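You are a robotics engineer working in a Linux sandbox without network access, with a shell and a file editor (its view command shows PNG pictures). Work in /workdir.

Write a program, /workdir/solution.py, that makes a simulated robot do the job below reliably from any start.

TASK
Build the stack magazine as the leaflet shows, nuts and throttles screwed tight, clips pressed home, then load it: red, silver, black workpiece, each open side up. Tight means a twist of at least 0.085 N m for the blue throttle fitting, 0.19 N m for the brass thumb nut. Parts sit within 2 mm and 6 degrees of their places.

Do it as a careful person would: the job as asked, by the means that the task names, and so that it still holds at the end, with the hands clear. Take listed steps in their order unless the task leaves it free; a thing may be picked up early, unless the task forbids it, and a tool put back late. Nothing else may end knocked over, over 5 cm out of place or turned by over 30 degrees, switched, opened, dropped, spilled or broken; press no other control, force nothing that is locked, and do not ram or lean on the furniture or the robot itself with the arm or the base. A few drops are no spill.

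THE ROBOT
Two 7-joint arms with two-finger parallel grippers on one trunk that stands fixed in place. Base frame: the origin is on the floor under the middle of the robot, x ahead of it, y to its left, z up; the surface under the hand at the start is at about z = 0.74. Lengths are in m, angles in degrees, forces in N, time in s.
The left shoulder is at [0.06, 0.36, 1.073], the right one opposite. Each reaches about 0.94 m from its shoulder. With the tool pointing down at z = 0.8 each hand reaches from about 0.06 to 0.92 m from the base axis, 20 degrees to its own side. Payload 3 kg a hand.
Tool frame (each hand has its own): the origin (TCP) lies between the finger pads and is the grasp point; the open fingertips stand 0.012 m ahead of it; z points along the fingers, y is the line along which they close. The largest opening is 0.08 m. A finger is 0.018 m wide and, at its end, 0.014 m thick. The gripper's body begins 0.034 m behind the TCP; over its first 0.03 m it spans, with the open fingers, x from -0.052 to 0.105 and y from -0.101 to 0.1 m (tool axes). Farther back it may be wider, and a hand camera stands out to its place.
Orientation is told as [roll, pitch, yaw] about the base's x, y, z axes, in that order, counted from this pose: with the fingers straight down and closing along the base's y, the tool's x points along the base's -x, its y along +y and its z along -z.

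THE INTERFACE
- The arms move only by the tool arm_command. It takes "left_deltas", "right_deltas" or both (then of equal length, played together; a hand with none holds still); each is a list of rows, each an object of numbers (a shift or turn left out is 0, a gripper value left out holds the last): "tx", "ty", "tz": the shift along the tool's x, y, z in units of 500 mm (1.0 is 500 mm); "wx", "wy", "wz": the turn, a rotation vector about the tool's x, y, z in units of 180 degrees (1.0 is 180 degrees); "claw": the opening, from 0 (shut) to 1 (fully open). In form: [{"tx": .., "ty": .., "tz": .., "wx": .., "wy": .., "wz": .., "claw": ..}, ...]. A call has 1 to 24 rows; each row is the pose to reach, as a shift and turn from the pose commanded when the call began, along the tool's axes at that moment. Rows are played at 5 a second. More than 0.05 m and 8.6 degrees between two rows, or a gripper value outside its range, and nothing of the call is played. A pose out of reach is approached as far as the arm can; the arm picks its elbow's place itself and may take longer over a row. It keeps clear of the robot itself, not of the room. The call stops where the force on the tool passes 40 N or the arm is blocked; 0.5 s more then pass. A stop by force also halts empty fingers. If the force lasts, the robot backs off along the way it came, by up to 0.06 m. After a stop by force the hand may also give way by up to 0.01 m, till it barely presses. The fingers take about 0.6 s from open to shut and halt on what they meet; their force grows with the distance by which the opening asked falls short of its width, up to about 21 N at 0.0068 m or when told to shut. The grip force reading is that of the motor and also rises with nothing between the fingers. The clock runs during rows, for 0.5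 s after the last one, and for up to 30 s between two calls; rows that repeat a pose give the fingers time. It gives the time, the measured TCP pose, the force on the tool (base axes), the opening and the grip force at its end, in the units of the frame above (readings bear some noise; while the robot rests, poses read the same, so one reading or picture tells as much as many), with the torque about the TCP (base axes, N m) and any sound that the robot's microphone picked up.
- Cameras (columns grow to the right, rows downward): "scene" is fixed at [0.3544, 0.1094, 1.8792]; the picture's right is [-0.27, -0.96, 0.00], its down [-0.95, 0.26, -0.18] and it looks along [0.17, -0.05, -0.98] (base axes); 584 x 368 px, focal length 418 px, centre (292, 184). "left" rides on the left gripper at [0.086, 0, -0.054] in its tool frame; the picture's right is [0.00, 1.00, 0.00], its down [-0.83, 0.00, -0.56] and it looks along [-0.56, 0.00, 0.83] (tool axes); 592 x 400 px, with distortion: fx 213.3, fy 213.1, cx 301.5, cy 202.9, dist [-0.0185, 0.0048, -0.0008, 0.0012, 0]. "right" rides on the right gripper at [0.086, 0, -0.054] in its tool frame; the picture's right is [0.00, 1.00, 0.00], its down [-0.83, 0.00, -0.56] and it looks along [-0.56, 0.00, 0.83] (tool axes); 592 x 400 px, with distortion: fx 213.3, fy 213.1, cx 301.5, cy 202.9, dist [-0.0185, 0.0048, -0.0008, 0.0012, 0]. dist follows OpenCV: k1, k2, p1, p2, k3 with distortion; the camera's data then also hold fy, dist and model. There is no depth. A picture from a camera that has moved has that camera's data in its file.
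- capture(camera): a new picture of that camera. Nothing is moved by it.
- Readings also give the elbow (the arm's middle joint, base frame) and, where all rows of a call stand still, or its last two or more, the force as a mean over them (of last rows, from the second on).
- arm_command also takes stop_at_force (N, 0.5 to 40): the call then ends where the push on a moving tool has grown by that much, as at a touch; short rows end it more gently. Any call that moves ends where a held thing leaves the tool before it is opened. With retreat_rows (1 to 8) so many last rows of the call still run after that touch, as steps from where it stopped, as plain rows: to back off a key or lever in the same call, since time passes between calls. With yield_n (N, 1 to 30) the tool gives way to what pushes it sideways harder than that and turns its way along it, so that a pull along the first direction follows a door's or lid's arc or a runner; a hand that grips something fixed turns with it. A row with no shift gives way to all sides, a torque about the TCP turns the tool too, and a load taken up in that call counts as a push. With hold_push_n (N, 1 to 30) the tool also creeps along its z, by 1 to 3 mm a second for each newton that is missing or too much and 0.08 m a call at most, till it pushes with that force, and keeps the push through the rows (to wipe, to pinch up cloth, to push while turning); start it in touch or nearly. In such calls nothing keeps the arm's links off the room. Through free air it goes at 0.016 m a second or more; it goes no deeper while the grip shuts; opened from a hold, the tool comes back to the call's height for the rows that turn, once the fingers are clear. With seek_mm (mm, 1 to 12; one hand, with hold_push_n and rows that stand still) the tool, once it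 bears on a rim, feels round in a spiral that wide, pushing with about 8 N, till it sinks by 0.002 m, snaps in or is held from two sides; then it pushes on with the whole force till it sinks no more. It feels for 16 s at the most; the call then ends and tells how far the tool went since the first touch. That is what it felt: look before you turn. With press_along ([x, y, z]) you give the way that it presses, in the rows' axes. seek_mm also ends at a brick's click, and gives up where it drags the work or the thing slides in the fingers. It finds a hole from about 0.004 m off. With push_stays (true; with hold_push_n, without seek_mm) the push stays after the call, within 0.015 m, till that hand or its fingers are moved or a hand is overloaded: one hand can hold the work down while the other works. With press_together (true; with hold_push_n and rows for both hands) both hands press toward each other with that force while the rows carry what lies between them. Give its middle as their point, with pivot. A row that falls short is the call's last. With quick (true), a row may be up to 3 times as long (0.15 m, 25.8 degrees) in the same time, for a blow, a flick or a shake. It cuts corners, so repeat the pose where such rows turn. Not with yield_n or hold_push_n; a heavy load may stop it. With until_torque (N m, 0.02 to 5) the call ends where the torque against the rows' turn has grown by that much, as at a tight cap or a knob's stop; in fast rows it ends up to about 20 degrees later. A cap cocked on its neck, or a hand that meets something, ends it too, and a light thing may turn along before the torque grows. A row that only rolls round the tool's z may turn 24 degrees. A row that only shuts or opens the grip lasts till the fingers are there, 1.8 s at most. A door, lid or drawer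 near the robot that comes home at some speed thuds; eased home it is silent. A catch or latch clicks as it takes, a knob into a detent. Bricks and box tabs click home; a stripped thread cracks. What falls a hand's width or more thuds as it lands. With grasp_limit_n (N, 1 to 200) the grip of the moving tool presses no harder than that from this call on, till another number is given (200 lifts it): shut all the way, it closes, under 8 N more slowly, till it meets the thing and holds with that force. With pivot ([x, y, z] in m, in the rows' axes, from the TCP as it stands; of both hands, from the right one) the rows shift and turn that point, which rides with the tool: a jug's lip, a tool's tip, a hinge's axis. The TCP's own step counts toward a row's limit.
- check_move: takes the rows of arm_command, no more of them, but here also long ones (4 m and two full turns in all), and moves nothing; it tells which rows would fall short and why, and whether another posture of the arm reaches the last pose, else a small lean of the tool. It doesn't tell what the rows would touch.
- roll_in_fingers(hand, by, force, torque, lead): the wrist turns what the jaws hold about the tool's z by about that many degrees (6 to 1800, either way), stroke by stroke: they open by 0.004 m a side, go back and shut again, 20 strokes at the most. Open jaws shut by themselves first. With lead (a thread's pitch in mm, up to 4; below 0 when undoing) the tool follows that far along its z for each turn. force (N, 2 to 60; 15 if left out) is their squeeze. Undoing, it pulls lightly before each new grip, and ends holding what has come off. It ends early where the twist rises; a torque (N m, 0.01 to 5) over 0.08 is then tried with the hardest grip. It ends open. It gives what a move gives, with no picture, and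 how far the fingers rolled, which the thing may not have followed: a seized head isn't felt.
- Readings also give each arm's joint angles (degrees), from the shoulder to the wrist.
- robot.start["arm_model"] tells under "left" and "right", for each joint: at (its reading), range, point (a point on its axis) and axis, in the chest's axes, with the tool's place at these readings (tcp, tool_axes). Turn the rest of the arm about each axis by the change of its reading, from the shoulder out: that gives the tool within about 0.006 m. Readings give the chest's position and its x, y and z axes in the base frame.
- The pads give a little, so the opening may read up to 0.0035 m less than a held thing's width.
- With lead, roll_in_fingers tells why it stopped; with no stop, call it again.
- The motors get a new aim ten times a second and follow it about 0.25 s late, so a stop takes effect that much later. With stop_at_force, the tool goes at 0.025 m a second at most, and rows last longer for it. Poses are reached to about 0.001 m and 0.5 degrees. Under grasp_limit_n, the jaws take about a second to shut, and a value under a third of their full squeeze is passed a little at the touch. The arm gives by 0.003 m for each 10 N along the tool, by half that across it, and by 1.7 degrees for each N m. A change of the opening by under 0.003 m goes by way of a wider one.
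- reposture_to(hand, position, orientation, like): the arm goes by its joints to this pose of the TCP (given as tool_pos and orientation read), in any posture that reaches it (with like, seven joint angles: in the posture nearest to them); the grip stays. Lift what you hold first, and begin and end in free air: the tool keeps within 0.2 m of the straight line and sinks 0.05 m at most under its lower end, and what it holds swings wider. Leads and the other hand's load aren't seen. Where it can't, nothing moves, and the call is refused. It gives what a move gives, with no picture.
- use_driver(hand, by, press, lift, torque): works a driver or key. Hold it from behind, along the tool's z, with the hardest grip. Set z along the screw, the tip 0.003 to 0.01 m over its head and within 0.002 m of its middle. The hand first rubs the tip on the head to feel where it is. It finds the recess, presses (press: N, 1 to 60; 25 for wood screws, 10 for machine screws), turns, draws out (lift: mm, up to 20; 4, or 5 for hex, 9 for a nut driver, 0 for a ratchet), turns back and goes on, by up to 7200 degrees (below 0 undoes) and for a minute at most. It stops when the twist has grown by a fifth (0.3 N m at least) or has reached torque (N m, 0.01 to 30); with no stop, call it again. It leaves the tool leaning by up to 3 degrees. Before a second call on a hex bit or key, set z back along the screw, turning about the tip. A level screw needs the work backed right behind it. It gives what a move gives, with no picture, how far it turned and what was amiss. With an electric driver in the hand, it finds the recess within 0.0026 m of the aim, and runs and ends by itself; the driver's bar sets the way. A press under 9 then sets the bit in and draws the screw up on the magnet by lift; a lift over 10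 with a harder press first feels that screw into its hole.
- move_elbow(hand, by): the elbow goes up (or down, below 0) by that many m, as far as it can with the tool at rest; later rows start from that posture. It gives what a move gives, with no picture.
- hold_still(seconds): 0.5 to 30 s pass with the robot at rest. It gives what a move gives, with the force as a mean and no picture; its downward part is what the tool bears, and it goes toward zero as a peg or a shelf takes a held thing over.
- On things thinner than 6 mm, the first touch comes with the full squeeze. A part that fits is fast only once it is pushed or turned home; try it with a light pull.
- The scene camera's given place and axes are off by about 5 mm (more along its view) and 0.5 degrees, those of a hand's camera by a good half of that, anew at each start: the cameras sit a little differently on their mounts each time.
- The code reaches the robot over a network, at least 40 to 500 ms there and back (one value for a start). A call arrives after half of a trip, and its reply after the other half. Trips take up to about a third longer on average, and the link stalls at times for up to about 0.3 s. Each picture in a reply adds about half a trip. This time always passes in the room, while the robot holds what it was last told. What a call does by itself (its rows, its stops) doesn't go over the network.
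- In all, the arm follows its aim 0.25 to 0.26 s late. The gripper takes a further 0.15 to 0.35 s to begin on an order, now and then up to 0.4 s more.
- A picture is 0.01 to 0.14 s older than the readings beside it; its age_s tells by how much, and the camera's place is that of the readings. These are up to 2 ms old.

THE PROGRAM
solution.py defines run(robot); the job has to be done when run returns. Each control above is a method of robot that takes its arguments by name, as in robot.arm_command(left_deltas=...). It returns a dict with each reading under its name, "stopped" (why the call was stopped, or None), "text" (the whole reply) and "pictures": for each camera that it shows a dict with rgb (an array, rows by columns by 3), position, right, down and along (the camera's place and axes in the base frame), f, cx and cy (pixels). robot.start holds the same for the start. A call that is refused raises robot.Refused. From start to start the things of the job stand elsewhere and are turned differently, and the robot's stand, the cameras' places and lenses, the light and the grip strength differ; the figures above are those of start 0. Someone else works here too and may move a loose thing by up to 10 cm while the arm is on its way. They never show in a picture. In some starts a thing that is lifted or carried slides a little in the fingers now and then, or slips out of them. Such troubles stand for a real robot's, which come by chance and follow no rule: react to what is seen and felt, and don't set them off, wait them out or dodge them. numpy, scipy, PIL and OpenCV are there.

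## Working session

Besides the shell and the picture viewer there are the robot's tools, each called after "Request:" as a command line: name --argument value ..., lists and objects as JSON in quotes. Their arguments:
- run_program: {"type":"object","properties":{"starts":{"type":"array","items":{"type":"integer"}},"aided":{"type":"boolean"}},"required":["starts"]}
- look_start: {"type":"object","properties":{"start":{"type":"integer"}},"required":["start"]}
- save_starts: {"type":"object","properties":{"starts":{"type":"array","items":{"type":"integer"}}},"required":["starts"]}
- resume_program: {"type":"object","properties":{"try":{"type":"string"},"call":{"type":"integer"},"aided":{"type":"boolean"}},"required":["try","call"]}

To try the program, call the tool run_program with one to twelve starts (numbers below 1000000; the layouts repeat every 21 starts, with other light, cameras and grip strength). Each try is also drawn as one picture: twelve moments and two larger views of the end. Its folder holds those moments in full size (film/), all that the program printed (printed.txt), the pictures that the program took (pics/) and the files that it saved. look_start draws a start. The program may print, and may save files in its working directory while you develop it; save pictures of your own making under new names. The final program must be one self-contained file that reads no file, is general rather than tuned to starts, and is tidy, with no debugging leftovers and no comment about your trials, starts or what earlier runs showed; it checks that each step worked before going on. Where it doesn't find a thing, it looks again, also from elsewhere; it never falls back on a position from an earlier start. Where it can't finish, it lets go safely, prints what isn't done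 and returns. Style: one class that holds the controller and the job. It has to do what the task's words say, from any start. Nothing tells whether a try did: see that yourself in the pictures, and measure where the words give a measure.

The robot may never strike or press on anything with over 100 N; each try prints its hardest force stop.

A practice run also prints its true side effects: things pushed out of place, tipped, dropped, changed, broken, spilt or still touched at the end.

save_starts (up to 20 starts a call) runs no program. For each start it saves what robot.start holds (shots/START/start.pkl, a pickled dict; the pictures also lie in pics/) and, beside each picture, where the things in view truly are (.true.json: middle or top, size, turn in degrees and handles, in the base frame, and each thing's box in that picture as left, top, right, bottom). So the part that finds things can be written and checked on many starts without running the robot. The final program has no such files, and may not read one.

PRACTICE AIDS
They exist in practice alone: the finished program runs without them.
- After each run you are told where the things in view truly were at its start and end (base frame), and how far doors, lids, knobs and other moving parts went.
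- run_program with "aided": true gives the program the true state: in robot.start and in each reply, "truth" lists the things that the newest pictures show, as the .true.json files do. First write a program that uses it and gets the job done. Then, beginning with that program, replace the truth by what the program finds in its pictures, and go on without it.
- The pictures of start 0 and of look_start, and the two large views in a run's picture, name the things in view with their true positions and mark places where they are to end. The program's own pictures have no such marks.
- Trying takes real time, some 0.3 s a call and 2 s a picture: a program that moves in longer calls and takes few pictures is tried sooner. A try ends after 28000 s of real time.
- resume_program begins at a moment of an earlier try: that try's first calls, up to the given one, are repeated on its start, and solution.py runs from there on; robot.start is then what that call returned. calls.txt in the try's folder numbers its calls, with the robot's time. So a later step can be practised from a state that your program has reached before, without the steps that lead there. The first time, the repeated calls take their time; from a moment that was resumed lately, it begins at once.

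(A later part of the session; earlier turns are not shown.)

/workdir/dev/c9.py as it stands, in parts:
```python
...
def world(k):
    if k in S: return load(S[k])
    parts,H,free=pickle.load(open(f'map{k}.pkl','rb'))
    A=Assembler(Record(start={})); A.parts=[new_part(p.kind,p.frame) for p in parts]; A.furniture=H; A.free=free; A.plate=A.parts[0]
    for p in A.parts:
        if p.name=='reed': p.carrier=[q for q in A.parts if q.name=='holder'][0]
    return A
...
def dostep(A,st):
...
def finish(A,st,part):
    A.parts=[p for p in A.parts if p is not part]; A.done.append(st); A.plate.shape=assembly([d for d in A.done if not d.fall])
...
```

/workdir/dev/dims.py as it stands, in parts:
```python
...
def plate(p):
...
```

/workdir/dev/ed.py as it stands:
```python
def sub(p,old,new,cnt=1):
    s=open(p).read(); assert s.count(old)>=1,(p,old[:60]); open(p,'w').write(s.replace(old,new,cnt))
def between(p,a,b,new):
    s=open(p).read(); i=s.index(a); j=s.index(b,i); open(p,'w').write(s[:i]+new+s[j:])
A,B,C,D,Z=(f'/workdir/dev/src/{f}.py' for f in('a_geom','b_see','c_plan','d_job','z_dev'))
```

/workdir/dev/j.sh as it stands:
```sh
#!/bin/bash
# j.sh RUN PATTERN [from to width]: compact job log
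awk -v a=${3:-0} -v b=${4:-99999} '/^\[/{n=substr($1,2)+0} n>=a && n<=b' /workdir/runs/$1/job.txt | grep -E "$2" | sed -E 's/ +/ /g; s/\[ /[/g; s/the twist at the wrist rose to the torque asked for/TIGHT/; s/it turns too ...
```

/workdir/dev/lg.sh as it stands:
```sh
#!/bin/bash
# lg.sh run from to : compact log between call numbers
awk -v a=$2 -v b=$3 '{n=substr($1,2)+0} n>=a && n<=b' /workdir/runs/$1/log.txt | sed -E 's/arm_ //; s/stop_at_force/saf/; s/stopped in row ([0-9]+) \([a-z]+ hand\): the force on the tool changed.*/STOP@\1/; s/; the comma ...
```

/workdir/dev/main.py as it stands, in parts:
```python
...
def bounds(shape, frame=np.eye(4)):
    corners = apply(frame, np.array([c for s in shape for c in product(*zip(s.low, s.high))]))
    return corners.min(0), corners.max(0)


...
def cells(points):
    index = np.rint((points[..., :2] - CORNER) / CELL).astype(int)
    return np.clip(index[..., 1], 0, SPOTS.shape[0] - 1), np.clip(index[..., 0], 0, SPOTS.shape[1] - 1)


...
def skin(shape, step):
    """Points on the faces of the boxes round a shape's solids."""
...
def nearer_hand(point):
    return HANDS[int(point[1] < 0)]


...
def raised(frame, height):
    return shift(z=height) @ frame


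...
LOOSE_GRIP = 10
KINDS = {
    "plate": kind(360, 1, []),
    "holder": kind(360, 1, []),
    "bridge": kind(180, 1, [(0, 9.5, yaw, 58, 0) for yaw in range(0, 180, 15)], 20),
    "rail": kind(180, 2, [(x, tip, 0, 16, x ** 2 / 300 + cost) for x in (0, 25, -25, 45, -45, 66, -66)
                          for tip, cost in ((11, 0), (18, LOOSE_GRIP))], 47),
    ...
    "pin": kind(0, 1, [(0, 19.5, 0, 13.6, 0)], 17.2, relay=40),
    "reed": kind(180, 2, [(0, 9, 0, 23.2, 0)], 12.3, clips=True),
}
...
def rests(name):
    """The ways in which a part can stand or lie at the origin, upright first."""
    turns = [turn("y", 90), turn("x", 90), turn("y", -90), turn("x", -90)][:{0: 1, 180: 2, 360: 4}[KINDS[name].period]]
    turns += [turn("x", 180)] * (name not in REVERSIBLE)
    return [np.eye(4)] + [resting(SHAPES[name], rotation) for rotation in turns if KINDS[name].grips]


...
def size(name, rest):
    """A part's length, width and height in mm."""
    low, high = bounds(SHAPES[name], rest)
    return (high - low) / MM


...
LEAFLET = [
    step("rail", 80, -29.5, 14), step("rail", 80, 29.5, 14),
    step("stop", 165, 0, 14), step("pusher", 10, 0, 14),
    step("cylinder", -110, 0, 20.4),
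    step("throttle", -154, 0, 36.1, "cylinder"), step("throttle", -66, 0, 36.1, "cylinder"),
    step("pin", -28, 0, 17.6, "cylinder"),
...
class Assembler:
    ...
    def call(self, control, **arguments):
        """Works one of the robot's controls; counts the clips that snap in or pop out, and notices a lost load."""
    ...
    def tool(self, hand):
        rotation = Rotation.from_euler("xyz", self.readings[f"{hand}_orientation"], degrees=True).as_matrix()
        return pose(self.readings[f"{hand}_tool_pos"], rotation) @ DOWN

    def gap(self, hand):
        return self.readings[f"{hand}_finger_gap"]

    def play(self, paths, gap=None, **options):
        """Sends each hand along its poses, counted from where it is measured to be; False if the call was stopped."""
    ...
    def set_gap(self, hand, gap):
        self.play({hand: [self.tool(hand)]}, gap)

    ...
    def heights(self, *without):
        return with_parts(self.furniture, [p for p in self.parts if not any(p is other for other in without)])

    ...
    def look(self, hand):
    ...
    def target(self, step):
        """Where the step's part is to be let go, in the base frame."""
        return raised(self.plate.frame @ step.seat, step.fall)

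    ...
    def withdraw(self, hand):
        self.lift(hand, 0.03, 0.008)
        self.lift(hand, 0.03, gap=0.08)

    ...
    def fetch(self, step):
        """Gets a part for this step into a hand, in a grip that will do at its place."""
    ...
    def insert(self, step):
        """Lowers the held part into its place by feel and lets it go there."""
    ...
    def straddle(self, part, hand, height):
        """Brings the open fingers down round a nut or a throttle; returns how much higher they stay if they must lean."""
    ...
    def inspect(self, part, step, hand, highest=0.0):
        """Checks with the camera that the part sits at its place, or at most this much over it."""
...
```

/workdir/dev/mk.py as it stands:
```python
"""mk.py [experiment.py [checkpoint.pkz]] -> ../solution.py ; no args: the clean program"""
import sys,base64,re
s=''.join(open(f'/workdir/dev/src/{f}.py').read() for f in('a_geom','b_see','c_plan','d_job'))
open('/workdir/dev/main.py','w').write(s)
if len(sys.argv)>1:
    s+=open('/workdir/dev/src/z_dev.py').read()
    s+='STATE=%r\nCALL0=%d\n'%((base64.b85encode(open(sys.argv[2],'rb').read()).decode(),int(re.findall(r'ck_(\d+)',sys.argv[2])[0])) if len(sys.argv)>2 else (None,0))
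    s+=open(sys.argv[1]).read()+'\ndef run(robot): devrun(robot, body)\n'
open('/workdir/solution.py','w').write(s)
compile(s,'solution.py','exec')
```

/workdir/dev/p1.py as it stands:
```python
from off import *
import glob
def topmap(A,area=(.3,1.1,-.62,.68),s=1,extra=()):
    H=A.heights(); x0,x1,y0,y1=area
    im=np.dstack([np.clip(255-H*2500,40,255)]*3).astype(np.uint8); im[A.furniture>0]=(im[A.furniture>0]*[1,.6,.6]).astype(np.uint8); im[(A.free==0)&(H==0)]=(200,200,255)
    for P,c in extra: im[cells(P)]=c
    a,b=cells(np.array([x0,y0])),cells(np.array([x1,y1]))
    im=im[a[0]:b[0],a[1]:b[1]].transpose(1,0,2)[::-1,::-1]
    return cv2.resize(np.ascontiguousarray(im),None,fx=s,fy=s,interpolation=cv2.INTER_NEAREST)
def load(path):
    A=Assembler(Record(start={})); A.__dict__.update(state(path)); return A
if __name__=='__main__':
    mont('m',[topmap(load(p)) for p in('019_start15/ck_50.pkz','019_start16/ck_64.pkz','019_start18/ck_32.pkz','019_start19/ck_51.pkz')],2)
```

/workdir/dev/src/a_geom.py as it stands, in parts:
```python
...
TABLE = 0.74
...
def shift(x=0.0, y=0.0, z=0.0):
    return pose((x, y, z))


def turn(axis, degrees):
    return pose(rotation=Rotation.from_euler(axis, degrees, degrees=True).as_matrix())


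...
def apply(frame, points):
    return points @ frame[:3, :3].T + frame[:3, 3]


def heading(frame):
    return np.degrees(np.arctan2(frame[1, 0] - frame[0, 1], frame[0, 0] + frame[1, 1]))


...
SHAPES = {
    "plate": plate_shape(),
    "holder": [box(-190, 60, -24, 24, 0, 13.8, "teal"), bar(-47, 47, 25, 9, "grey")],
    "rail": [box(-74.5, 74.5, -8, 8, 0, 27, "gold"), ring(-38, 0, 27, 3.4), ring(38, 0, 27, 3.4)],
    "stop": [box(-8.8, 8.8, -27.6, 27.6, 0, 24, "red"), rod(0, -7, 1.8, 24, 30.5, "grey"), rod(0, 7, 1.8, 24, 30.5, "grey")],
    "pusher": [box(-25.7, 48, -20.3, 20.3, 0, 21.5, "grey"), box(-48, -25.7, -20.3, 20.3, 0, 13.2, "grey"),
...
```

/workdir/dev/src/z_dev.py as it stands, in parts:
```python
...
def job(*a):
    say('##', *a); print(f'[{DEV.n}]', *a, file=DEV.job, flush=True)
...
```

```bash
cd /workdir/dev; cp -r src old/src_ctx9
cat > x2.py <<'E'
def body(A):
    step = LEAFLET[len(A.done)]
    part = A.fetch(step); A.insert(step); A.inspect(part, step, part.hand, KINDS[step.name].thread)
    kind, hand, seat = KINDS[part.name], nearer_hand(part.frame[:3, 3]), A.target(step)[2, 3]
    A.straddle(part, hand, seat + kind.turn_at + kind.thread / 2)
    def show(tag):
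        r = A.readings
        job(tag, (A.tool(hand)[:3, 3] - part.frame[:3, 3]) * 1e3, np.array(r[hand + '_orientation']), 'F', r[hand + '_ft_force'], 'M', r[hand + '_moment'], 'gap', round(A.gap(hand) * 1e3, 1), A.clips_home)
    def spin(deg, **o):
        t = A.tool(hand); n = int(abs(deg) / 23) + 1
        A.play({hand: [t @ turn('z', deg * k / n) for k in range(1, n + 1)]}, **o)
    show('over')
    spin(-90); show('back')
    A.set_gap(hand, 0); show('shut')
    for k in range(6):
        spin(30); show(f'plain{k}')
    A.set_gap(hand, 0.026); spin(-180); show('back')
    A.set_gap(hand, 0); show('shut')
    for k in range(3):
        spin(60, hold_push_n=4); show(f'push{k}')
    A.set_gap(hand, 0.026); spin(-180); show('back')
    A.set_gap(hand, 0); show('shut')
    A.play({hand: [A.tool(hand)] * 4}, yield_n=1); show('yield still')
    for k in range(3):
        spin(60, hold_push_n=4, yield_n=1); show(f'pushyield{k}')
    A.set_gap(hand, 0.026); spin(-180); show('back')
    A.set_gap(hand, 0); show('shut')
    for k in range(3):
        spin(60, yield_n=1); show(f'yield{k}')
    A.set_gap(hand, 0.026); spin(-180); show('back')
    A.set_gap(hand, 0); show('shut')
    spin(180, hold_push_n=4, yield_n=2, until_torque=0.05); show('all')
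    A.set_gap(hand, 0.03); A.withdraw(hand); A.look(hand)
E
python mk.py x2.py ../runs/028_start93/ck_209.pkz; ls ../runs/028_start93 | head -40
```

```text
calls.txt
ck_105.pkz
ck_125.pkz
ck_153.pkz
ck_180.pkz
ck_209.pkz
ck_235.pkz
ck_266.pkz
ck_284.pkz
ck_316.pkz
ck_334.pkz
ck_350.pkz
ck_369.pkz
ck_38.pkz
ck_400.pkz
ck_432.pkz
ck_450.pkz
ck_469.pkz
ck_47.pkz
ck_487.pkz
ck_74.pkz
ck_81.pkz
dev.pkl
film
film.png
job.txt
log.txt
pics
printed.txt
solution.py
```

```bash
cd /workdir/dev; export OMP_NUM_THREADS=1 OPENBLAS_NUM_THREADS=1
python - <<'E'
from ed import *
sub(C,'''    "reed": kind(180, 2, [(0, 9, 0, 23.2, 0)], 12.3, clips=True),''','''    "reed": kind(180, 2, [(0, 9, 0, 23.2, 0), (0, 12, 90, 11.2, LOOSE_GRIP)], 12.3, clips=True),''')
E
cat > c10.py <<'E'
"""planner dry run with parts dropped on or next to the plate: c10.py FROM TO"""
from c9 import *
def make(seed):
    R=np.random.default_rng(seed+5000); k=R.integers(20); A=world(k); i=R.integers(18)
    for p in A.parts: p.__dict__.setdefault('misses',[]); p.__dict__.setdefault('confirmed',False); p.shape=SHAPES[p.name]
    if k==15: A.plate.frame=shift(-.025)@A.plate.frame
    for st in LEAFLET[:i]: finish(A,st,[p for p in A.parts if p.name==st.name][0])
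    st=LEAFLET[i]; part=[p for p in A.parts if p.name==st.name][-1]
    A.parts=[p for p in A.parts if p is part or p.name!=st.name]
    H=A.heights(part); idx=R.integers(len(rests(st.name))) if R.uniform()<.6 else 0
    if st.name in('rail','cylinder','pusher','bridge') and size(st.name,rests(st.name)[idx])[2]>45: idx=0
    long=size(st.name,np.eye(4))[0]>90
    for _ in range(400):
        xy=A.target(st)[:2,3]+R.normal(0,.035,2)
        F=shift(*xy,TABLE)@turn('z',heading(A.plate.frame)+R.normal(0,25) if long else R.uniform(0,360))@rests(st.name)[idx]
        P=apply(F,skin(part.shape,.004)); h=H[cells(P)]
        if h.max()==0 and A.free[cells(P)].all(): break
        if h.max()<.06 and (h>h.max()-.002).mean()>.6 and H[cells(apply(F,np.mean(bounds(part.shape),0)))]>h.max()-.002: F=raised(F,h.max()); break
    else: return None
    part.frame=F; part.carrier=None
    return A,k,st,part,idx
if __name__=='__main__':
    for seed in range(int(sys.argv[1]),int(sys.argv[2])):
        m=make(seed)
        if not m: continue
        A,k,st,part,idx=m; L=inv(A.plate.frame)@part.frame; t0=time.time(); o=dostep(A,st)
        print(seed,'L',k,st.name,'rest',idx,np.round(L[:3,3]*1e3),round(heading(L@inv(rests(st.name)[idx]))),o,f'{time.time()-t0:.0f}s',flush=True)
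E
cat off.py | head -30; python mk.py; python mk.py x2.py ../runs/028_start93/ck_209.pkz; nohup python c10.py 0 200 > c10.out 2>&1 &
```

```text
"""offline helpers for runs made with the dev harness"""
import sys,pickle,zlib,time,os
os.chdir('/workdir/dev')
for f in('a_geom','b_see','c_plan','d_job'): exec(open(f'src/{f}.py').read())
np.set_printoptions(suppress=True,linewidth=200,precision=2)
def mm(T): return untwist(T)*[1e3,1e3,1e3,57.296,57.296,57.296]
def loadrun(run,label=True,only=None):
    D=pickle.load(open(f'../runs/{run}/dev.pkl','rb')); V=[]
    for d in D['views']:
        if only is not None and d['n'] not in only: continue
        im=np.float32(cv2.imdecode(d['png'],1)); fx,fy,cx,cy,dist=d['intr']
        v=Record(n=d['n'],hand=d['hand'],tool=d['tool'],mount=D['mounts'][d['hand']],gap=d['gap'],image=im,level=float(np.median(im)),fx=fx,fy=fy,cx=cx,cy=cy,dist=dist,parts=d['parts'])
        if label: label_colours(v,D['tones'][v.hand])
        V.append(v)
    return D,V
def state(path): return pickle.loads(zlib.decompress(open('../runs/'+path,'rb').read()))
def draw(v,parts=(),s=2,crop=None,gain=None):
    g=gain or 235/np.percentile(v.image,99.5)
    im=cv2.resize(np.uint8(np.clip(v.image*g,0,255)),None,fx=s,fy=s,interpolation=cv2.INTER_CUBIC)
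    for name,F in parts:
        sh=SHAPES[name] if isinstance(name,str) else name
        seen=inv(camera(v))@F; eye=inv(seen)[:3,3]
        if norm(eye)>.6: continue
        P,_,_=outline(sh,eye,max(.001,.012*norm(eye))); P=P[~hidden(sh,eye,P)]; L=apply(seen,P); L=L[L[:,2]>.02]
        for x,y in (project(v,L)+.5)*s-.5:
            if 0<=x<im.shape[1]-1 and 0<=y<im.shape[0]-1: im[int(round(y)),int(round(x))]=(255,0,255)
    if crop: im=im[crop[1]*s:crop[3]*s,crop[0]*s:crop[2]*s]
    cv2.putText(im,str(getattr(v,'n','')),(3,14),0,.5,(255,255,0),1)
    return im
def mont(name,ims,cols):
```

Request:
resume_program --try "028_start93" --call 209 --aided true

```text
start 93: the program ran to its end; ended at 643 s after 54 calls; force stops 0; side effects: none; picture: runs/029_start93/film.png
truly, at the start (base frame, m): feeder base plate middle [0.7, -0.025, 0.771], turned -90.0 degrees; gold guide rail middle [0.732, 0.306, 0.753], turned -89.0 degrees; gold guide rail middle [0.856, 0.306, 0.753], turned -26.0 degrees; white pusher middle [0.584, 0.214, 0.751], turned 168.0 degrees; orange link pin middle [0.512, -0.027, 0.756], turned -61.0 degrees; red end stop middle [0.486, 0.222, 0.756], turned 80.0 degrees; blue tube bridge middle [0.777, -0.281, 0.75], turned -97.0 degrees; clear magazine tube middle [0.662, -0.274, 0.775], turned -88.0 degrees; red workpiece middle [0.902, -0.401, 0.752], turned -25.0 degrees; silver workpiece middle [0.57, -0.242, 0.752], turned 145.0 degrees; black workpiece middle [0.497, -0.227, 0.752], turned 125.0 degrees; push cylinder middle [0.518, 0.327, 0.751], turned -47.0 degrees; blue throttle fitting middle [0.487, 0.1, 0.757], turned 36.0 degrees; blue throttle fitting middle [0.528, -0.158, 0.757], turned -97.0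 degrees; black reed switch middle [0.578, -0.036, 0.772], turned -100.0 degrees; black reed switch middle [0.57, -0.081, 0.772], turned -100.0 degrees
truly, at the end (base frame, m): feeder base plate middle [0.698, -0.024, 0.771], turned -89.0 degrees; gold guide rail middle [0.669, -0.105, 0.767], turned -89.0 degrees; gold guide rail middle [0.729, -0.104, 0.767], turned -90.0 degrees; white pusher middle [0.699, -0.035, 0.765], turned -90.0 degrees; orange link pin middle [0.512, -0.027, 0.756], turned -61.0 degrees; red end stop middle [0.7, -0.189, 0.77], turned -89.0 degrees; blue tube bridge middle [0.777, -0.281, 0.75], turned -97.0 degrees; clear magazine tube middle [0.582, -0.31, 0.775], turned -88.0 degrees; red workpiece middle [0.902, -0.401, 0.752], turned -25.0 degrees; silver workpiece middle [0.57, -0.242, 0.752], turned 145.0 degrees; black workpiece middle [0.497, -0.227, 0.752], turned 125.0 degrees; push cylinder middle [0.697, 0.068, 0.771], turned -90.0 degrees; blue throttle fitting middle [0.696, 0.13, 0.793], turned 55.0 degrees; blue throttle fitting middle [0.697, 0.042, 0.794], turned 88.0 degrees; black reed switch middle [0.578, -0.036, 0.772], turned -100.0 degrees; black reed switch middle [0.57, -0.081, 0.772], turned -100.0 degrees
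```

```bash
cd /workdir/dev; ./j.sh 029_start93 '.' 224 999 150; cat c10.out | grep -E 'NONE|LOOP' | head -40; wc -l c10.out
```

```text
[225] plate plate s0.66 c0.91 d [0. -0.1 0. 0. -0. -0.1]
[225] inspect throttle s0.63 c0.80 #1 d [1. 0.4 -1.6 -0.1 0.5 -0. ]
[228] over [1.1 -1. 23.3] [0.1 0.1 -71.4] F [0.5, -0.2, 0.3] M [0.03, -0.03, 0.0] gap 30.2 1
[229] back [0.6 -0.5 21.8] [-0.3 0. 18.9] F [1.5, 0.0, 0.4] M [-0.02, 0.04, 0.04] gap 30.2 1
[230] shut [0.1 -0.1 21.9] [-0.2 -0.2 18.5] F [-0.9, 2.7, 1.0] M [-0.04, -0.02, -0.02] gap 17.0 1
[231] plain0 [0.1 -0.1 21.8] [-0.2 -0.1 -11.8] F [2.0, 1.6, 0.2] M [-0.06, -0.03, 0.01] gap 17.0 1
[232] plain1 [0.1 -0.1 21.8] [-0.2 -0.1 -41.8] F [2.2, 2.1, -0.6] M [-0.06, -0.01, 0.0] gap 17.0 1
[233] plain2 [0.1 -0.1 21.7] [0. -0.3 -71.8] F [2.5, 1.2, -1.0] M [-0.01, 0.04, 0.01] gap 17.0 1
[234] plain3 [0.1 -0.1 21.7] [0.1 -0.1 -102.1] F [-0.9, 4.3, -1.1] M [-0.01, -0.05, 0.01] gap 17.0 1
[235] plain4 [0.1 -0.1 21.6] [0.1 0. -131.9] F [2.8, 2.0, -0.2] M [-0.02, -0.04, 0.01] gap 17.0 1
[236] heard pop
[236] plain5 [0.3 -0.5 26.7] [0.3 0.1 -161.9] F [-0.3, -0.9, -2.5] M [-0.04, -0.02, 0.02] gap 17.0 0
[238] back [0.4 0. 23.1] [-0.3 0. 18.8] F [0.3, 1.3, -0.5] M [0.01, -0.01, -0.01] gap 25.6 0
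[239] shut [0.4 -0.2 23.4] [-0.3 -0.1 18.5] F [0.1, -0.2, 0.9] M [-0.02, 0.0, -0.01] gap 16.9 0
[240] push0 [0.7 -1.1 22.1] [-0.1 -0.1 -42. ] F [-2.0, 0.4, 4.0] M [-0.07, 0.07, -0.01] gap 16.9 0
[241] push1 [0.4 -1.2 22. ] [-0.1 -0.3 -102.1] F [-0.5, 1.4, 4.0] M [0.01, 0.03, -0.02] gap 16.9 0
[242] push2 [0.2 -1.1 21.8] [0.2 0. -162.2] F [-1.3, 1.3, 2.9] M [-0.02, 0.03, 0.02] gap 16.9 0
[244] back [0.5 -0.1 18.8] [-0.2 0. 18.6] F [-0.1, 0.7, 0.1] M [-0.06, 0.01, 0.03] gap 25.7 0
[245] shut [0.3 -0.5 19.3] [-0.3 -0.1 18.4] F [-1.5, -1.5, -0.3] M [0.0, 0.01, 0.0] gap 17.2 0
[246] yield still [0.3 -0.5 19.3] [-0.3 0. 18.4] F [-0.7, -0.9, 0.1] M [-0.02, 0.02, 0.0] gap 17.2 0
[247] pushyield0 [-0.1 -0.6 19.3] [-0.1 -0.4 -41.8] F [0.8, -1.5, 3.0] M [0.02, 0.04, -0.01] gap 17.2 0
[248] pushyield1 [-0.1 -0.6 19.1] [0. -0.2 -101.7] F [-0.3, 0.4, 4.8] M [0.06, 0.04, -0.01] gap 17.2 0
[249] pushyield2 [-0.1 -0.6 18.9] [0. 0. -162.1] F [-1.4, 1.4, 3.8] M [0.04, 0.14, 0.01] gap 17.2 0
[250] heard snap
[251] !stop row 5 (left hand): the held thing left the tool
[251] back [0.3 -1. 17.1] [-0.2 -0.7 -81.2] F [-10.7, -0.6, 13.3] M [-0.17, 0.52, 0.1] gap 21.0 1
[252] shut [0.8 -1.6 17.1] [0.1 -0.4 -81.3] F [0.4, -3.3, 0.7] M [-0.06, -0.03, 0.0] gap 17.0 1
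[253] yield0 [-1.1 -1. 17.1] [0.3 -0.2 -141.5] F [-3.5, 1.9, 1.5] M [0.05, 0.07, -0.01] gap 17.0 1
[254] yield1 [-1.3 0.7 17. ] [0.1 0. 158.5] F [-5.2, 4.4, 3.0] M [0.0, -0.01, 0.04] gap 17.0 1
[255] yield2 [-0.4 2.3 17. ] [0. 0.2 98.6] F [4.6, 2.5, -1.2] M [0.04, 0.01, -0.02] gap 17.0 1
[257] back [-1.7 1.1 17.9] [0.1 -0.1 -81.2] F [0.3, 0.1, -0.3] M [0.0, 0.03, 0.0] gap 25.9 1
[258] shut [-1.2 1.3 17.5] [0.2 -0.1 -81.2] F [2.1, 0.4, 1.0] M [-0.01, -0.07, 0.01] gap 17.3 1
[259] all [-0.9 -0.3 17.1] [0.2 0.1 98.6] F [-1.4, 1.5, 2.4] M [0.03, 0.04, -0.01] gap 17.3 1
[263] end 6 sim 642.9 real 83
6 L 5 red workpiece rest 0 [97. 71.  0.] -9 NONE 1s
18 L 9 throttle rest 1 [-92.  18.  21.] 163 NONE 2s
20 L 10 reed rest 3 [-93. -23.  36.] -32 NONE 2s
22 L 2 reed rest 1 [-64.  33.  19.] 134 NONE 1s
23 L 3 silver workpiece rest 0 [60. 87. -0.] -81 NONE 1s
50 L 12 reed rest 2 [-110.  -16.   25.] -65 NONE 1s
52 L 16 black workpiece rest 0 [91. 70.  0.] -96 NONE 1s
58 L 15 throttle rest 1 [-124.   59.   21.] -60 NONE 2s
60 L 2 throttle rest 1 [-52. -36.  21.] 154 NONE 3s
63 L 18 black workpiece rest 0 [104.  89.   0.] 52 NONE 1s
65 L 9 silver workpiece rest 0 [82. 69.  0.] -4 NONE 1s
67 L 7 black workpiece rest 0 [85. 70.  0.] 92 NONE 1s
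68 L 4 throttle rest 2 [-93.  25.  48.] -59 NONE 1s
69 L 18 reed rest 3 [-125.  -35.   36.] 26 NONE 1s
79 L 7 reed rest 0 [-156.  -35.   13.] 133 NONE 1s
91 L 4 rail rest 2 [ 54. 113.   8.] 1 NONE 1s
93 L 6 nut rest 1 [96. 63. 12.] 118 NONE 2s
103 L 14 pin rest 0 [-89. -18.  13.] 0 NONE 1s
107 L 15 pin rest 2 [-44.  25.  45.] -52 NONE 3s
115 L 18 silver workpiece rest 0 [71. 75.  0.] -104 NONE 1s
118 L 12 nut rest 0 [98. 96.  0.] -141 NONE 1s
119 L 8 sensor rest 1 [211.  -5.   8.] 158 NONE 2s
137 L 6 nut rest 0 [70. 62.  0.] -87 NONE 2s
143 L 4 black workpiece rest 1 [95. 79. 20.] -13 NONE 1s
148 L 10 sensor rest 4 [ 200. -100.   13.] 106 NONE 1s
150 L 4 red workpiece rest 0 [48. 74.  0.] 124 NONE 1s
157 L 13 throttle rest 1 [-81.  28.  21.] -163 NONE 3s
159 L 17 reed rest 0 [-139.   34.   13.] 132 NONE 1s
161 L 5 pusher rest 5 [-20.  77.  22.] -6 NONE 2s
162 L 14 rail rest 0 [65.  1. 13.] 8 NONE 2s
165 L 16 reed rest 2 [-72.  65.  12.] 114 NONE 2s
166 L 19 reed rest 0 [-77. -30.  13.] 144 NONE 1s
173 L 6 black workpiece rest 2 [86. 80. 25.] -171 NONE 1s
174 L 6 reed rest 1 [-108.   29.   19.] -161 NONE 1s
177 L 15 throttle rest 1 [-117.   19.   21.] 140 NONE 2s
183 L 12 stop rest 0 [142.  -8.  13.] -82 NONE 1s
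187 L 12 silver workpiece rest 2 [65. 95. 25.] 112 NONE 1s
188 L 13 red workpiece rest 0 [105.  89.   0.] -95 NONE 1s
190 L 10 pusher rest 4 [47. -6. 33.] 2 NONE 1s
192 L 17 rail rest 0 [ 91. 114.   0.] -1 NONE 1s
195 c10.out
```

```bash
cd /workdir/dev; ./lg.sh 029_start93 226 259 230 | grep -v '##' | sed -E 's/F \[.*\] M \[[^]]*\]//' | cut -c1-170; sed -n 228,238p ../runs/029_start93/calls.txt | cut -c1-200
```

```text
[226] 587s l 6 gap: 80.0 at [697.3 41.3 830.1] [-0.1 0.4 -71.4]  gap 79.5 0.1 | q [15,47,14,86,-14,49,-37]
[227] 589s l 4 saf: 6,gap: 30.0 at [699. 41.4 813.6] [0.1 0.1 -71.4]  gap 30.2 0.1 | q 
[228] 590s l 5 saf: 6 at [699.2 40.4 801.1] [0.1 0.1 -71.4]  gap 30.2 0.0 | q 
[229] 592s l 4 at [698.7 40.9 799.6] [-0.3 0. 18.9]  gap 30.2 0.1 | q 
[230] 593s l 1 gap: 0.0 at [698.2 41.3 799.7] [-0.2 -0.2 18.5]  gap 17.0 30.4 | q 
[231] 594s l 2 at [698.2 41.3 799.6] [-0.2 -0.1 -11.8]  gap 17.0 30.1 | q 
[232] 595s l 2 at [698.2 41.3 799.6] [-0.2 -0.1 -41.8]  gap 17.0 29.9 | q 
[233] 596s l 2 at [698.2 41.3 799.5] [0. -0.3 -71.8]  gap 17.0 29.9 | q 
[234] 597s l 2 at [698.2 41.3 799.5] [0.1 -0.1 -102.1]  gap 17.0 30.1 | q 
[235] 598s l 2 at [698.2 41.3 799.4] [0.1 0. -131.9]  gap 17.0 29.6 | q 
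[236] 600s l 2 at [698.4 40.9 804.5] [0.3 0.1 -161.9]  gap 17.0 30.0 heard: pop | q [3,54,29,84,-31,50,-119]
[237] 602s l 1 gap: 26.0 at [698. 41.1 801. ] [0.2 0. -161.8]  gap 25.6 0.1 | q 
[238] 604s l 8 at [698.5 41.4 800.9] [-0.3 0. 18.8]  gap 25.6 0.0 | q [29,49,-3,85,3,46,43]
[239] 606s l 1 gap: 0.0 at [698.5 41.2 801.2] [-0.3 -0.1 18.5]  gap 16.9 30.1 | q 
[240] 607s l 3 hold_push_n: 4 at [698.8 40.3 799.9] [-0.1 -0.1 -42. ]  gap 16.9 30.1 | q 
[241] 608s l 3 hold_push_n: 4 at [698.5 40.2 799.8] [-0.1 -0.3 -102.1]  gap 16.9 30.3 | q 
[242] 610s l 3 hold_push_n: 4 at [698.3 40.3 799.6] [0.2 0. -162.2]  gap 16.9 30.3 | q 
[243] 612s l 1 gap: 26.0 at [698. 40.2 799.5] [0.2 0. -162.3]  gap 25.7 0.1 | q 
[244] 614s l 8 at [698.6 41.3 796.6] [-0.2 0. 18.6]  gap 25.7 0.1 | q [29,50,-3,85,3,45,43]
[245] 615s l 1 gap: 0.0 at [698.4 40.9 797.1] [-0.3 -0.1 18.4]  gap 17.2 29.9 | q 
[246] 617s l 4 yield_n: 1 at [698.4 40.9 797.1] [-0.3 0. 18.4]  gap 17.2 30.2 | q 
[247] 618s l 3 hold_push_n: 4,yield_n: 1 at [698. 40.8 797.1] [-0.1 -0.4 -41.8]  gap 17.2 29.7 | q 
[248] 619s l 3 hold_push_n: 4,yield_n: 1 at [698. 40.8 796.9] [0. -0.2 -101.7]  gap 17.2 29.6 | q 
[249] 621s l 3 hold_push_n: 4,yield_n: 1 at [698. 40.8 796.7] [0. 0. -162.1]  gap 17.2 29.7 | q 
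[250] 622s l 1 gap: 26.0 at [697.5 41.2 794.2] [-0.2 -0.1 -161.9]  gap 27.1 8.2 heard: snap | q [4,55,29,84,-32,50,-119]
[251] 624s l 8 at [698.4 40.4 794.9] [-0.2 -0.7 -81.2]  gap 21.0 2.5 stopped in row 5 (left hand): the held thing left the tool
[252] 625s l 1 gap: 0.0 at [698.9 39.8 794.9] [0.1 -0.4 -81.3]  gap 17.0 29.7 | q 
[253] 626s l 3 yield_n: 1 at [697. 40.4 794.9] [0.3 -0.2 -141.5]  gap 17.0 29.8 | q 
[254] 628s l 3 yield_n: 1 at [696.8 42.1 794.8] [0.1 0. 158.5]  gap 17.0 29.7 | q 
[255] 629s l 3 yield_n: 1 at [697.7 43.7 794.8] [0. 0.2 98.6]  gap 17.0 29.8 | q 
[256] 631s l 1 gap: 26.0 at [697.5 43.6 794.8] [0. 0.2 98.5]  gap 26.3 0.1 | q 
[257] 634s l 8 at [696.4 42.5 795.7] [0.1 -0.1 -81.2]  gap 25.9 0.0 | q [10,52,20,85,-22,47,-43]
[258] 635s l 1 gap: 0.0 at [696.9 42.7 795.3] [0.2 -0.1 -81.2]  gap 17.3 30.1 | q 
[259] 638s l 8 hold_push_n: 4,yield_n: 2,until_torque: 0.05 at [697.2 41.1 794.9] [0.2 0.1 98.6]  gap 17.3 29.8 | q [-9,64,48,82,-52,58,-210]
228 590.2 s arm_command
229 591.7 s arm_command
230 593.0 s arm_command
231 594.0 s arm_command
232 595.1 s arm_command
233 596.2 s arm_command
234 597.2 s arm_command
235 598.3 s arm_command
236 600.1 s arm_command
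237 602.1 s arm_command
238 604.4 s arm_command
```

```bash
cd /workdir/dev; cat > x2.py <<'E'
def body(A):
    step = LEAFLET[len(A.done)]
    part = A.fetch(step); A.insert(step); A.inspect(part, step, part.hand, KINDS[step.name].thread)
    kind, hand, seat = KINDS[part.name], nearer_hand(part.frame[:3, 3]), A.target(step)[2, 3]
    A.straddle(part, hand, seat + kind.turn_at + kind.thread / 2)
    def show(tag):
        r = A.readings
        job(tag, f"{r['time']:.1f}", (A.tool(hand)[:3, 3] - part.frame[:3, 3]) * 1e3, round(r[hand + '_orientation'][2]), 'F', r[hand + '_ft_force'], [round(q) for q in r[hand + '_joint angles']], A.clips_home)
    def spin(deg, **o):
        t = A.tool(hand); n = int(abs(deg) / 23) + 1
        A.play({hand: [t @ turn('z', deg * k / n) for k in range(1, n + 1)]}, **o)
    show('over')
    for k in range(5):
        spin(-30); show(f'b')
    for k in range(9):
        spin(30); show(f'f')
    for k in range(4):
        spin(-30); show(f'b')
    for by in (45, 90, 90, 120):
        r = A.call("roll_in_fingers", hand=hand, by=by, force=60, torque=kind.torque, lead=4); show(f'roll{by}')
    print(r['text'][-600:])
    A.set_gap(hand, 0.03); A.withdraw(hand); A.look(hand)
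E
python mk.py x2.py ../runs/028_start93/ck_209.pkz
```

```text
(no output)
```

Request:
resume_program --try "028_start93" --call 209

```text
start 93: the program ran to its end; ended at 658 s after 45 calls; force stops 0; side effects: none; picture: runs/030_start93/film.png
truly, at the start (base frame, m): feeder base plate middle [0.7, -0.025, 0.771], turned -90.0 degrees; gold guide rail middle [0.732, 0.306, 0.753], turned -89.0 degrees; gold guide rail middle [0.856, 0.306, 0.753], turned -26.0 degrees; white pusher middle [0.584, 0.214, 0.751], turned 168.0 degrees; orange link pin middle [0.512, -0.027, 0.756], turned -61.0 degrees; red end stop middle [0.486, 0.222, 0.756], turned 80.0 degrees; blue tube bridge middle [0.777, -0.281, 0.75], turned -97.0 degrees; clear magazine tube middle [0.662, -0.274, 0.775], turned -88.0 degrees; red workpiece middle [0.902, -0.401, 0.752], turned -25.0 degrees; silver workpiece middle [0.57, -0.242, 0.752], turned 145.0 degrees; black workpiece middle [0.497, -0.227, 0.752], turned 125.0 degrees; push cylinder middle [0.518, 0.327, 0.751], turned -47.0 degrees; blue throttle fitting middle [0.487, 0.1, 0.757], turned 36.0 degrees; blue throttle fitting middle [0.528, -0.158, 0.757], turned -97.0 degrees; black reed switch middle [0.578, -0.036, 0.772], turned -100.0 degrees; black reed switch middle [0.57, -0.081, 0.772], turned -100.0 degrees
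truly, at the end (base frame, m): feeder base plate middle [0.698, -0.024, 0.771], turned -89.0 degrees; gold guide rail middle [0.669, -0.105, 0.767], turned -89.0 degrees; gold guide rail middle [0.729, -0.104, 0.767], turned -90.0 degrees; white pusher middle [0.7, -0.035, 0.765], turned -90.0 degrees; orange link pin middle [0.512, -0.027, 0.756], turned -61.0 degrees; red end stop middle [0.7, -0.19, 0.77], turned -89.0 degrees; blue tube bridge middle [0.777, -0.281, 0.75], turned -97.0 degrees; clear magazine tube middle [0.582, -0.31, 0.775], turned -88.0 degrees; red workpiece middle [0.902, -0.401, 0.752], turned -25.0 degrees; silver workpiece middle [0.57, -0.242, 0.752], turned 145.0 degrees; black workpiece middle [0.497, -0.227, 0.752], turned 125.0 degrees; push cylinder middle [0.697, 0.068, 0.771], turned -89.0 degrees; blue throttle fitting middle [0.697, 0.13, 0.793], turned 55.0 degrees; blue throttle fitting middle [0.698, 0.042, 0.795], turned -71.0 degrees; black reed switch middle [0.578, -0.036, 0.772], turned -100.0 degrees; black reed switch middle [0.57, -0.081, 0.772], turned -100.0 degrees
0277
left_finger_force: 0.2
left_joint angles: [-3.4, 58.6, 39.2, 83.0, -41.9, 53.5, -189.2]
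left_elbow: [0.3645, 0.3242, 1.1848]
right_tool_pos: [0.58, -0.559, 1.0498]
right_orientation: [0.1, -0.1, 0.1]
right_ft_force: [-0.3, 0.1, -0.2]
right_mean force: [0.02, -0.12, -0.08]
right_moment: [0.02, -0.01, -0.01]
right_finger_gap: 0.0798
right_finger_force: 0.2
right_joint angles: [-6.6, 2.8, -14.6, 118.4, 1.0, 58.8, -21.8]
right_elbow: [0.1517, -0.3909, 1.3855]
chest position: [-0.0, -0.0001, 1.073]
chest axes: [[1.0, 0.0, 0.0], [0.0, 1.0, 0.0], [0.0, 0.0, 1.0]]
fingers rolled: 120.0
strokes: 2
```

```bash
cd /workdir/dev; ./j.sh 030_start93 '.' 226 999 150; python -c "
import pickle;s=pickle.load(open('/workdir/shots/0/start.pkl','rb'))
for h in('left','right'): print([ (j['range']) for j in s['arm_model'][h]['joints']] if 'joints' in s['arm_model'][h] else s['arm_model'][h])" | cut -c1-600
```

```text
[228] over 589.8 [1.1 -1. 22.4] -71 F [0.2, -0.2, -0.2] [16, 50, 14, 85, -14, 46, -37] 1
[229] b 590.8 [1.2 -1.1 22.8] -41 F [0.0, -0.2, 0.2] [20, 50, 8, 85, -8, 46, -10] 1
[230] b 591.9 [0.6 -1.1 22.5] -11 F [0.7, 0.2, 0.0] [24, 49, 3, 85, -2, 46, 17] 1
[231] b 593.1 [0.7 -1.2 22.5] 18 F [-0.5, 0.4, 0.9] [29, 49, -3, 85, 3, 45, 43] 1
[232] b 594.1 [0. -0.3 22.7] 48 F [0.1, 0.4, 0.0] [33, 49, -8, 86, 9, 45, 70] 1
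[233] b 595.2 [-0.7 -1.4 23. ] 79 F [0.6, -0.1, 0.3] [38, 50, -14, 85, 15, 46, 97] 1
[234] f 596.4 [-0.1 -0.3 23.7] 48 F [-0.1, 1.5, 0.1] [33, 49, -8, 86, 9, 46, 70] 1
[235] f 597.5 [-0.6 -1.1 22.6] 18 F [-0.4, -0.2, -0.2] [29, 49, -3, 85, 3, 45, 43] 1
[236] f 598.5 [0. -0.2 23.1] -12 F [1.1, -0.3, 0.0] [24, 49, 3, 85, -3, 46, 16] 1
[237] f 599.6 [-0.4 -1.2 22.5] -42 F [0.3, 0.4, -0.3] [20, 50, 8, 85, -9, 46, -10] 1
[238] f 600.6 [0. -0.1 22.6] -72 F [0.3, 0.7, -1.1] [15, 50, 14, 85, -15, 46, -37] 1
[239] f 601.7 [-0.3 -1.4 23.2] -102 F [-0.1, -0.4, 1.2] [11, 51, 19, 85, -21, 47, -64] 1
[240] f 602.9 [0.3 0.2 22.4] -132 F [-0.2, -0.1, 0.4] [7, 53, 24, 84, -26, 48, -92] 1
[241] f 603.9 [0.2 0.5 22.5] -162 F [-0.6, 0.2, 0.1] [4, 54, 29, 84, -32, 50, -119] 1
[242] f 605.0 [0.4 -0.3 23.1] 168 F [0.3, 0.1, 0.3] [0, 56, 34, 84, -36, 52, -147] 1
[243] b 606.0 [-0.6 -0.6 23.6] -161 F [-0.6, -0.9, 0.4] [4, 54, 29, 84, -31, 50, -118] 1
[244] b 607.1 [1. -0.7 22.3] -131 F [-0.2, -0.2, 0.0] [8, 53, 24, 84, -26, 48, -91] 1
[245] b 608.1 [1. -0. 22.8] -102 F [0.3, 0.4, 0.4] [11, 51, 19, 84, -20, 47, -64] 1
[246] b 609.2 [0.2 0.3 23.3] -72 F [-0.4, 0.3, 0.3] [15, 50, 14, 85, -14, 46, -37] 1
[247] roll 45.0 1 [697.6 41.2 799.8]
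[247] roll45 615.4 [-0.4 -0.1 22. ] -117 F [-0.5, -0.3, -0.2] [9, 52, 21, 85, -23, 48, -78] 1
[248] roll 90.0 2 [697.4 41.7 799.7]
[248] roll90 622.9 [-0.6 0.4 21.9] 153 F [0.1, 0.4, 0.1] [-1, 57, 36, 84, -38, 52, -160] 1
[249] roll 90.0 2 [697.8 41.5 799.7]
[249] roll90 637.1 [-0.2 0.2 21.9] 123 F [0.7, -0.5, -0.8] [-4, 58, 40, 83, -42, 54, -189] 1
[250] roll 120.0 2 [697.9 41.6 798. ]
[250] roll120 653.0 [-0.1 0.3 20.2] 123 F [0.2, 0.8, -0.7] [-3, 59, 39, 83, -42, 54, -189] 1
[254] end 6 sim 657.8 real 72
{'at': [-1.24, -11.06, 0.92, 138.12, 0.22, 52.94, -0.45], 'range': [[-164.0, 164.0], [-99.0, 99.0], [-164.0, 164.0], [6.0, 174.0], [-164.0, 164.0], [-33.0, 179.0], [-209.0, 119.0]], 'point': [[0.06, 0.36, 0.0], [0.06, 0.36, 0.0], [-0.0006, 0.3587, 0.3101], [0.0804, 0.3591, 0.326], [0.4365, 0.3617, 0.1603], [0.4365, 0.3617, 0.1603], [0.5245, 0.3624, 0.0533]], 'axis': [[0.0, 0.0, -1.0], [-0.0216, 0.9998, 0.0], [0.1918, 0.0041, -0.9814], [-0.0059, 1.0, 0.0031], [-0.7979, -0.0065, 0.6027], [-0.0082, 1.0, 0.0], [0.0001, 0.0, 1.0]], 'slides': [False, False, False, False, False, False, False], 'tcp':
{'at': [14.13, 1.6, 4.43, 117.22, -0.14, 61.18, 18.61], 'range': [[-164.0, 164.0], [-99.0, 99.0], [-164.0, 164.0], [6.0, 174.0], [-164.0, 164.0], [-33.0, 179.0], [-209.0, 119.0]], 'point': [[0.06, -0.36, 0.0], [0.06, -0.36, 0.0], [0.0686, -0.3578, 0.3159], [0.1467, -0.3316, 0.3136], [0.5033, -0.2116, 0.2008], [0.5033, -0.2116, 0.2008], [0.5867, -0.1835, 0.0938]], 'axis': [[0.0, 0.0, 1.0], [-0.2442, 0.9697, 0.0], [0.0271, 0.0068, 0.9996], [-0.3183, 0.948, 0.0022], [0.8303, 0.2799, -0.482], [-0.3194, 0.9476, 0.0], [0.0, 0.0, -1.0]], 'slides': [False, False, False, False, False, False, False], 't
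```

```bash
cd /workdir/dev; cat > x2.py <<'E'
def body(A):
    step = LEAFLET[len(A.done)]
    part = A.fetch(step); A.insert(step); A.inspect(part, step, part.hand, KINDS[step.name].thread)
    kind, hand, seat = KINDS[part.name], nearer_hand(part.frame[:3, 3]), A.target(step)[2, 3]
    A.straddle(part, hand, seat + kind.turn_at + kind.thread / 2)
    def show(tag):
        r = A.readings
        job(tag, f"{r['time']:.1f}", (A.tool(hand)[:3, 3] - part.frame[:3, 3]) * 1e3, round(r[hand + '_orientation'][2]), 'F', r[hand + '_ft_force'], 'M', r[hand + '_moment'], round(A.gap(hand) * 1e3, 1), A.clips_home)
    def spin(deg, **o):
        t = A.tool(hand); n = int(abs(deg) / 23) + 1
        A.play({hand: [t @ turn('z', deg * k / n) for k in range(1, n + 1)]}, **o)
    show('over')
    for rnd in range(3):
        spin(-120 if not rnd else -280); A.set_gap(hand, 0); show('shut')
        for k in range(14):
            spin(20); show(f'f{20 * k + 20}')
            if A.clips_home < 1:
                A.call('hold_still', seconds=1); show('still'); A.look(hand); A.set_gap(hand, 0.03); show('open'); A.look(hand); A.withdraw(hand); A.look(hand); return
        A.set_gap(hand, 0.03)
    A.withdraw(hand); A.look(hand)
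E
python mk.py x2.py ../runs/028_start93/ck_209.pkz
```

```text
(no output)
```

Request:
resume_program --try "028_start93" --call 209 --aided true

```text
start 93: the program ran to its end; ended at 601 s after 29 calls; force stops 0; side effects: none; picture: runs/031_start93/film.png
truly, at the start (base frame, m): feeder base plate middle [0.7, -0.025, 0.771], turned -90.0 degrees; gold guide rail middle [0.732, 0.306, 0.753], turned -89.0 degrees; gold guide rail middle [0.856, 0.306, 0.753], turned -26.0 degrees; white pusher middle [0.584, 0.214, 0.751], turned 168.0 degrees; orange link pin middle [0.512, -0.027, 0.756], turned -61.0 degrees; red end stop middle [0.486, 0.222, 0.756], turned 80.0 degrees; blue tube bridge middle [0.777, -0.281, 0.75], turned -97.0 degrees; clear magazine tube middle [0.662, -0.274, 0.775], turned -88.0 degrees; red workpiece middle [0.902, -0.401, 0.752], turned -25.0 degrees; silver workpiece middle [0.57, -0.242, 0.752], turned 145.0 degrees; black workpiece middle [0.497, -0.227, 0.752], turned 125.0 degrees; push cylinder middle [0.518, 0.327, 0.751], turned -47.0 degrees; blue throttle fitting middle [0.487, 0.1, 0.757], turned 36.0 degrees; blue throttle fitting middle [0.528, -0.158, 0.757], turned -97.0 degrees; black reed switch middle [0.578, -0.036, 0.772], turned -100.0 degrees; black reed switch middle [0.57, -0.081, 0.772], turned -100.0 degrees
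truly, at the end (base frame, m): feeder base plate middle [0.698, -0.024, 0.771], turned -89.0 degrees; gold guide rail middle [0.669, -0.105, 0.767], turned -89.0 degrees; gold guide rail middle [0.729, -0.104, 0.767], turned -90.0 degrees; white pusher middle [0.7, -0.035, 0.765], turned -90.0 degrees; orange link pin middle [0.512, -0.027, 0.756], turned -61.0 degrees; red end stop middle [0.7, -0.189, 0.77], turned -89.0 degrees; blue tube bridge middle [0.777, -0.281, 0.75], turned -97.0 degrees; clear magazine tube middle [0.582, -0.31, 0.775], turned -88.0 degrees; red workpiece middle [0.902, -0.401, 0.752], turned -25.0 degrees; silver workpiece middle [0.57, -0.242, 0.752], turned 145.0 degrees; black workpiece middle [0.497, -0.227, 0.752], turned 125.0 degrees; push cylinder middle [0.698, 0.067, 0.771], turned -89.0 degrees; blue throttle fitting middle [0.697, 0.129, 0.793], turned 55.0 degrees; blue throttle fitting middle [0.698, 0.041, 0.796], turned -101.0 degrees; black reed switch middle [0.578, -0.036, 0.772], turned -100.0 degrees; black reed switch middle [0.57, -0.081, 0.772], turned -100.0 degrees
```

```bash
cd /workdir/dev; ./j.sh 031_start93 '.' 226 999 150
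```

```text
[228] over 589.5 [1.1 -1. 22.5] -71 F [-1.0, -0.1, 0.0] M [-0.01, 0.01, 0.01] 30.1 1
[230] heard pop
[230] shut 592.6 [-0.1 -1.2 22. ] 49 F [-1.0, -0.3, -0.5] M [0.0, 0.02, -0.01] 16.5 0
[231] f20 593.7 [-0.3 -1.4 22.2] 28 F [-0.7, -0.1, 0.1] M [0.07, 0.02, -0.01] 16.5 0
[232] still 595.4 [-0.3 -1.5 22.1] 29 F [-1.0, 0.1, -0.2] M [0.08, -0.01, -0.01] 16.5 0
[234] open 596.9 [0.5 -1.9 22.2] 29 F [0.0, -0.5, 0.0] M [0.01, -0.02, 0.0] 30.5 0
[238] end 6 sim 600.6 real 33
```

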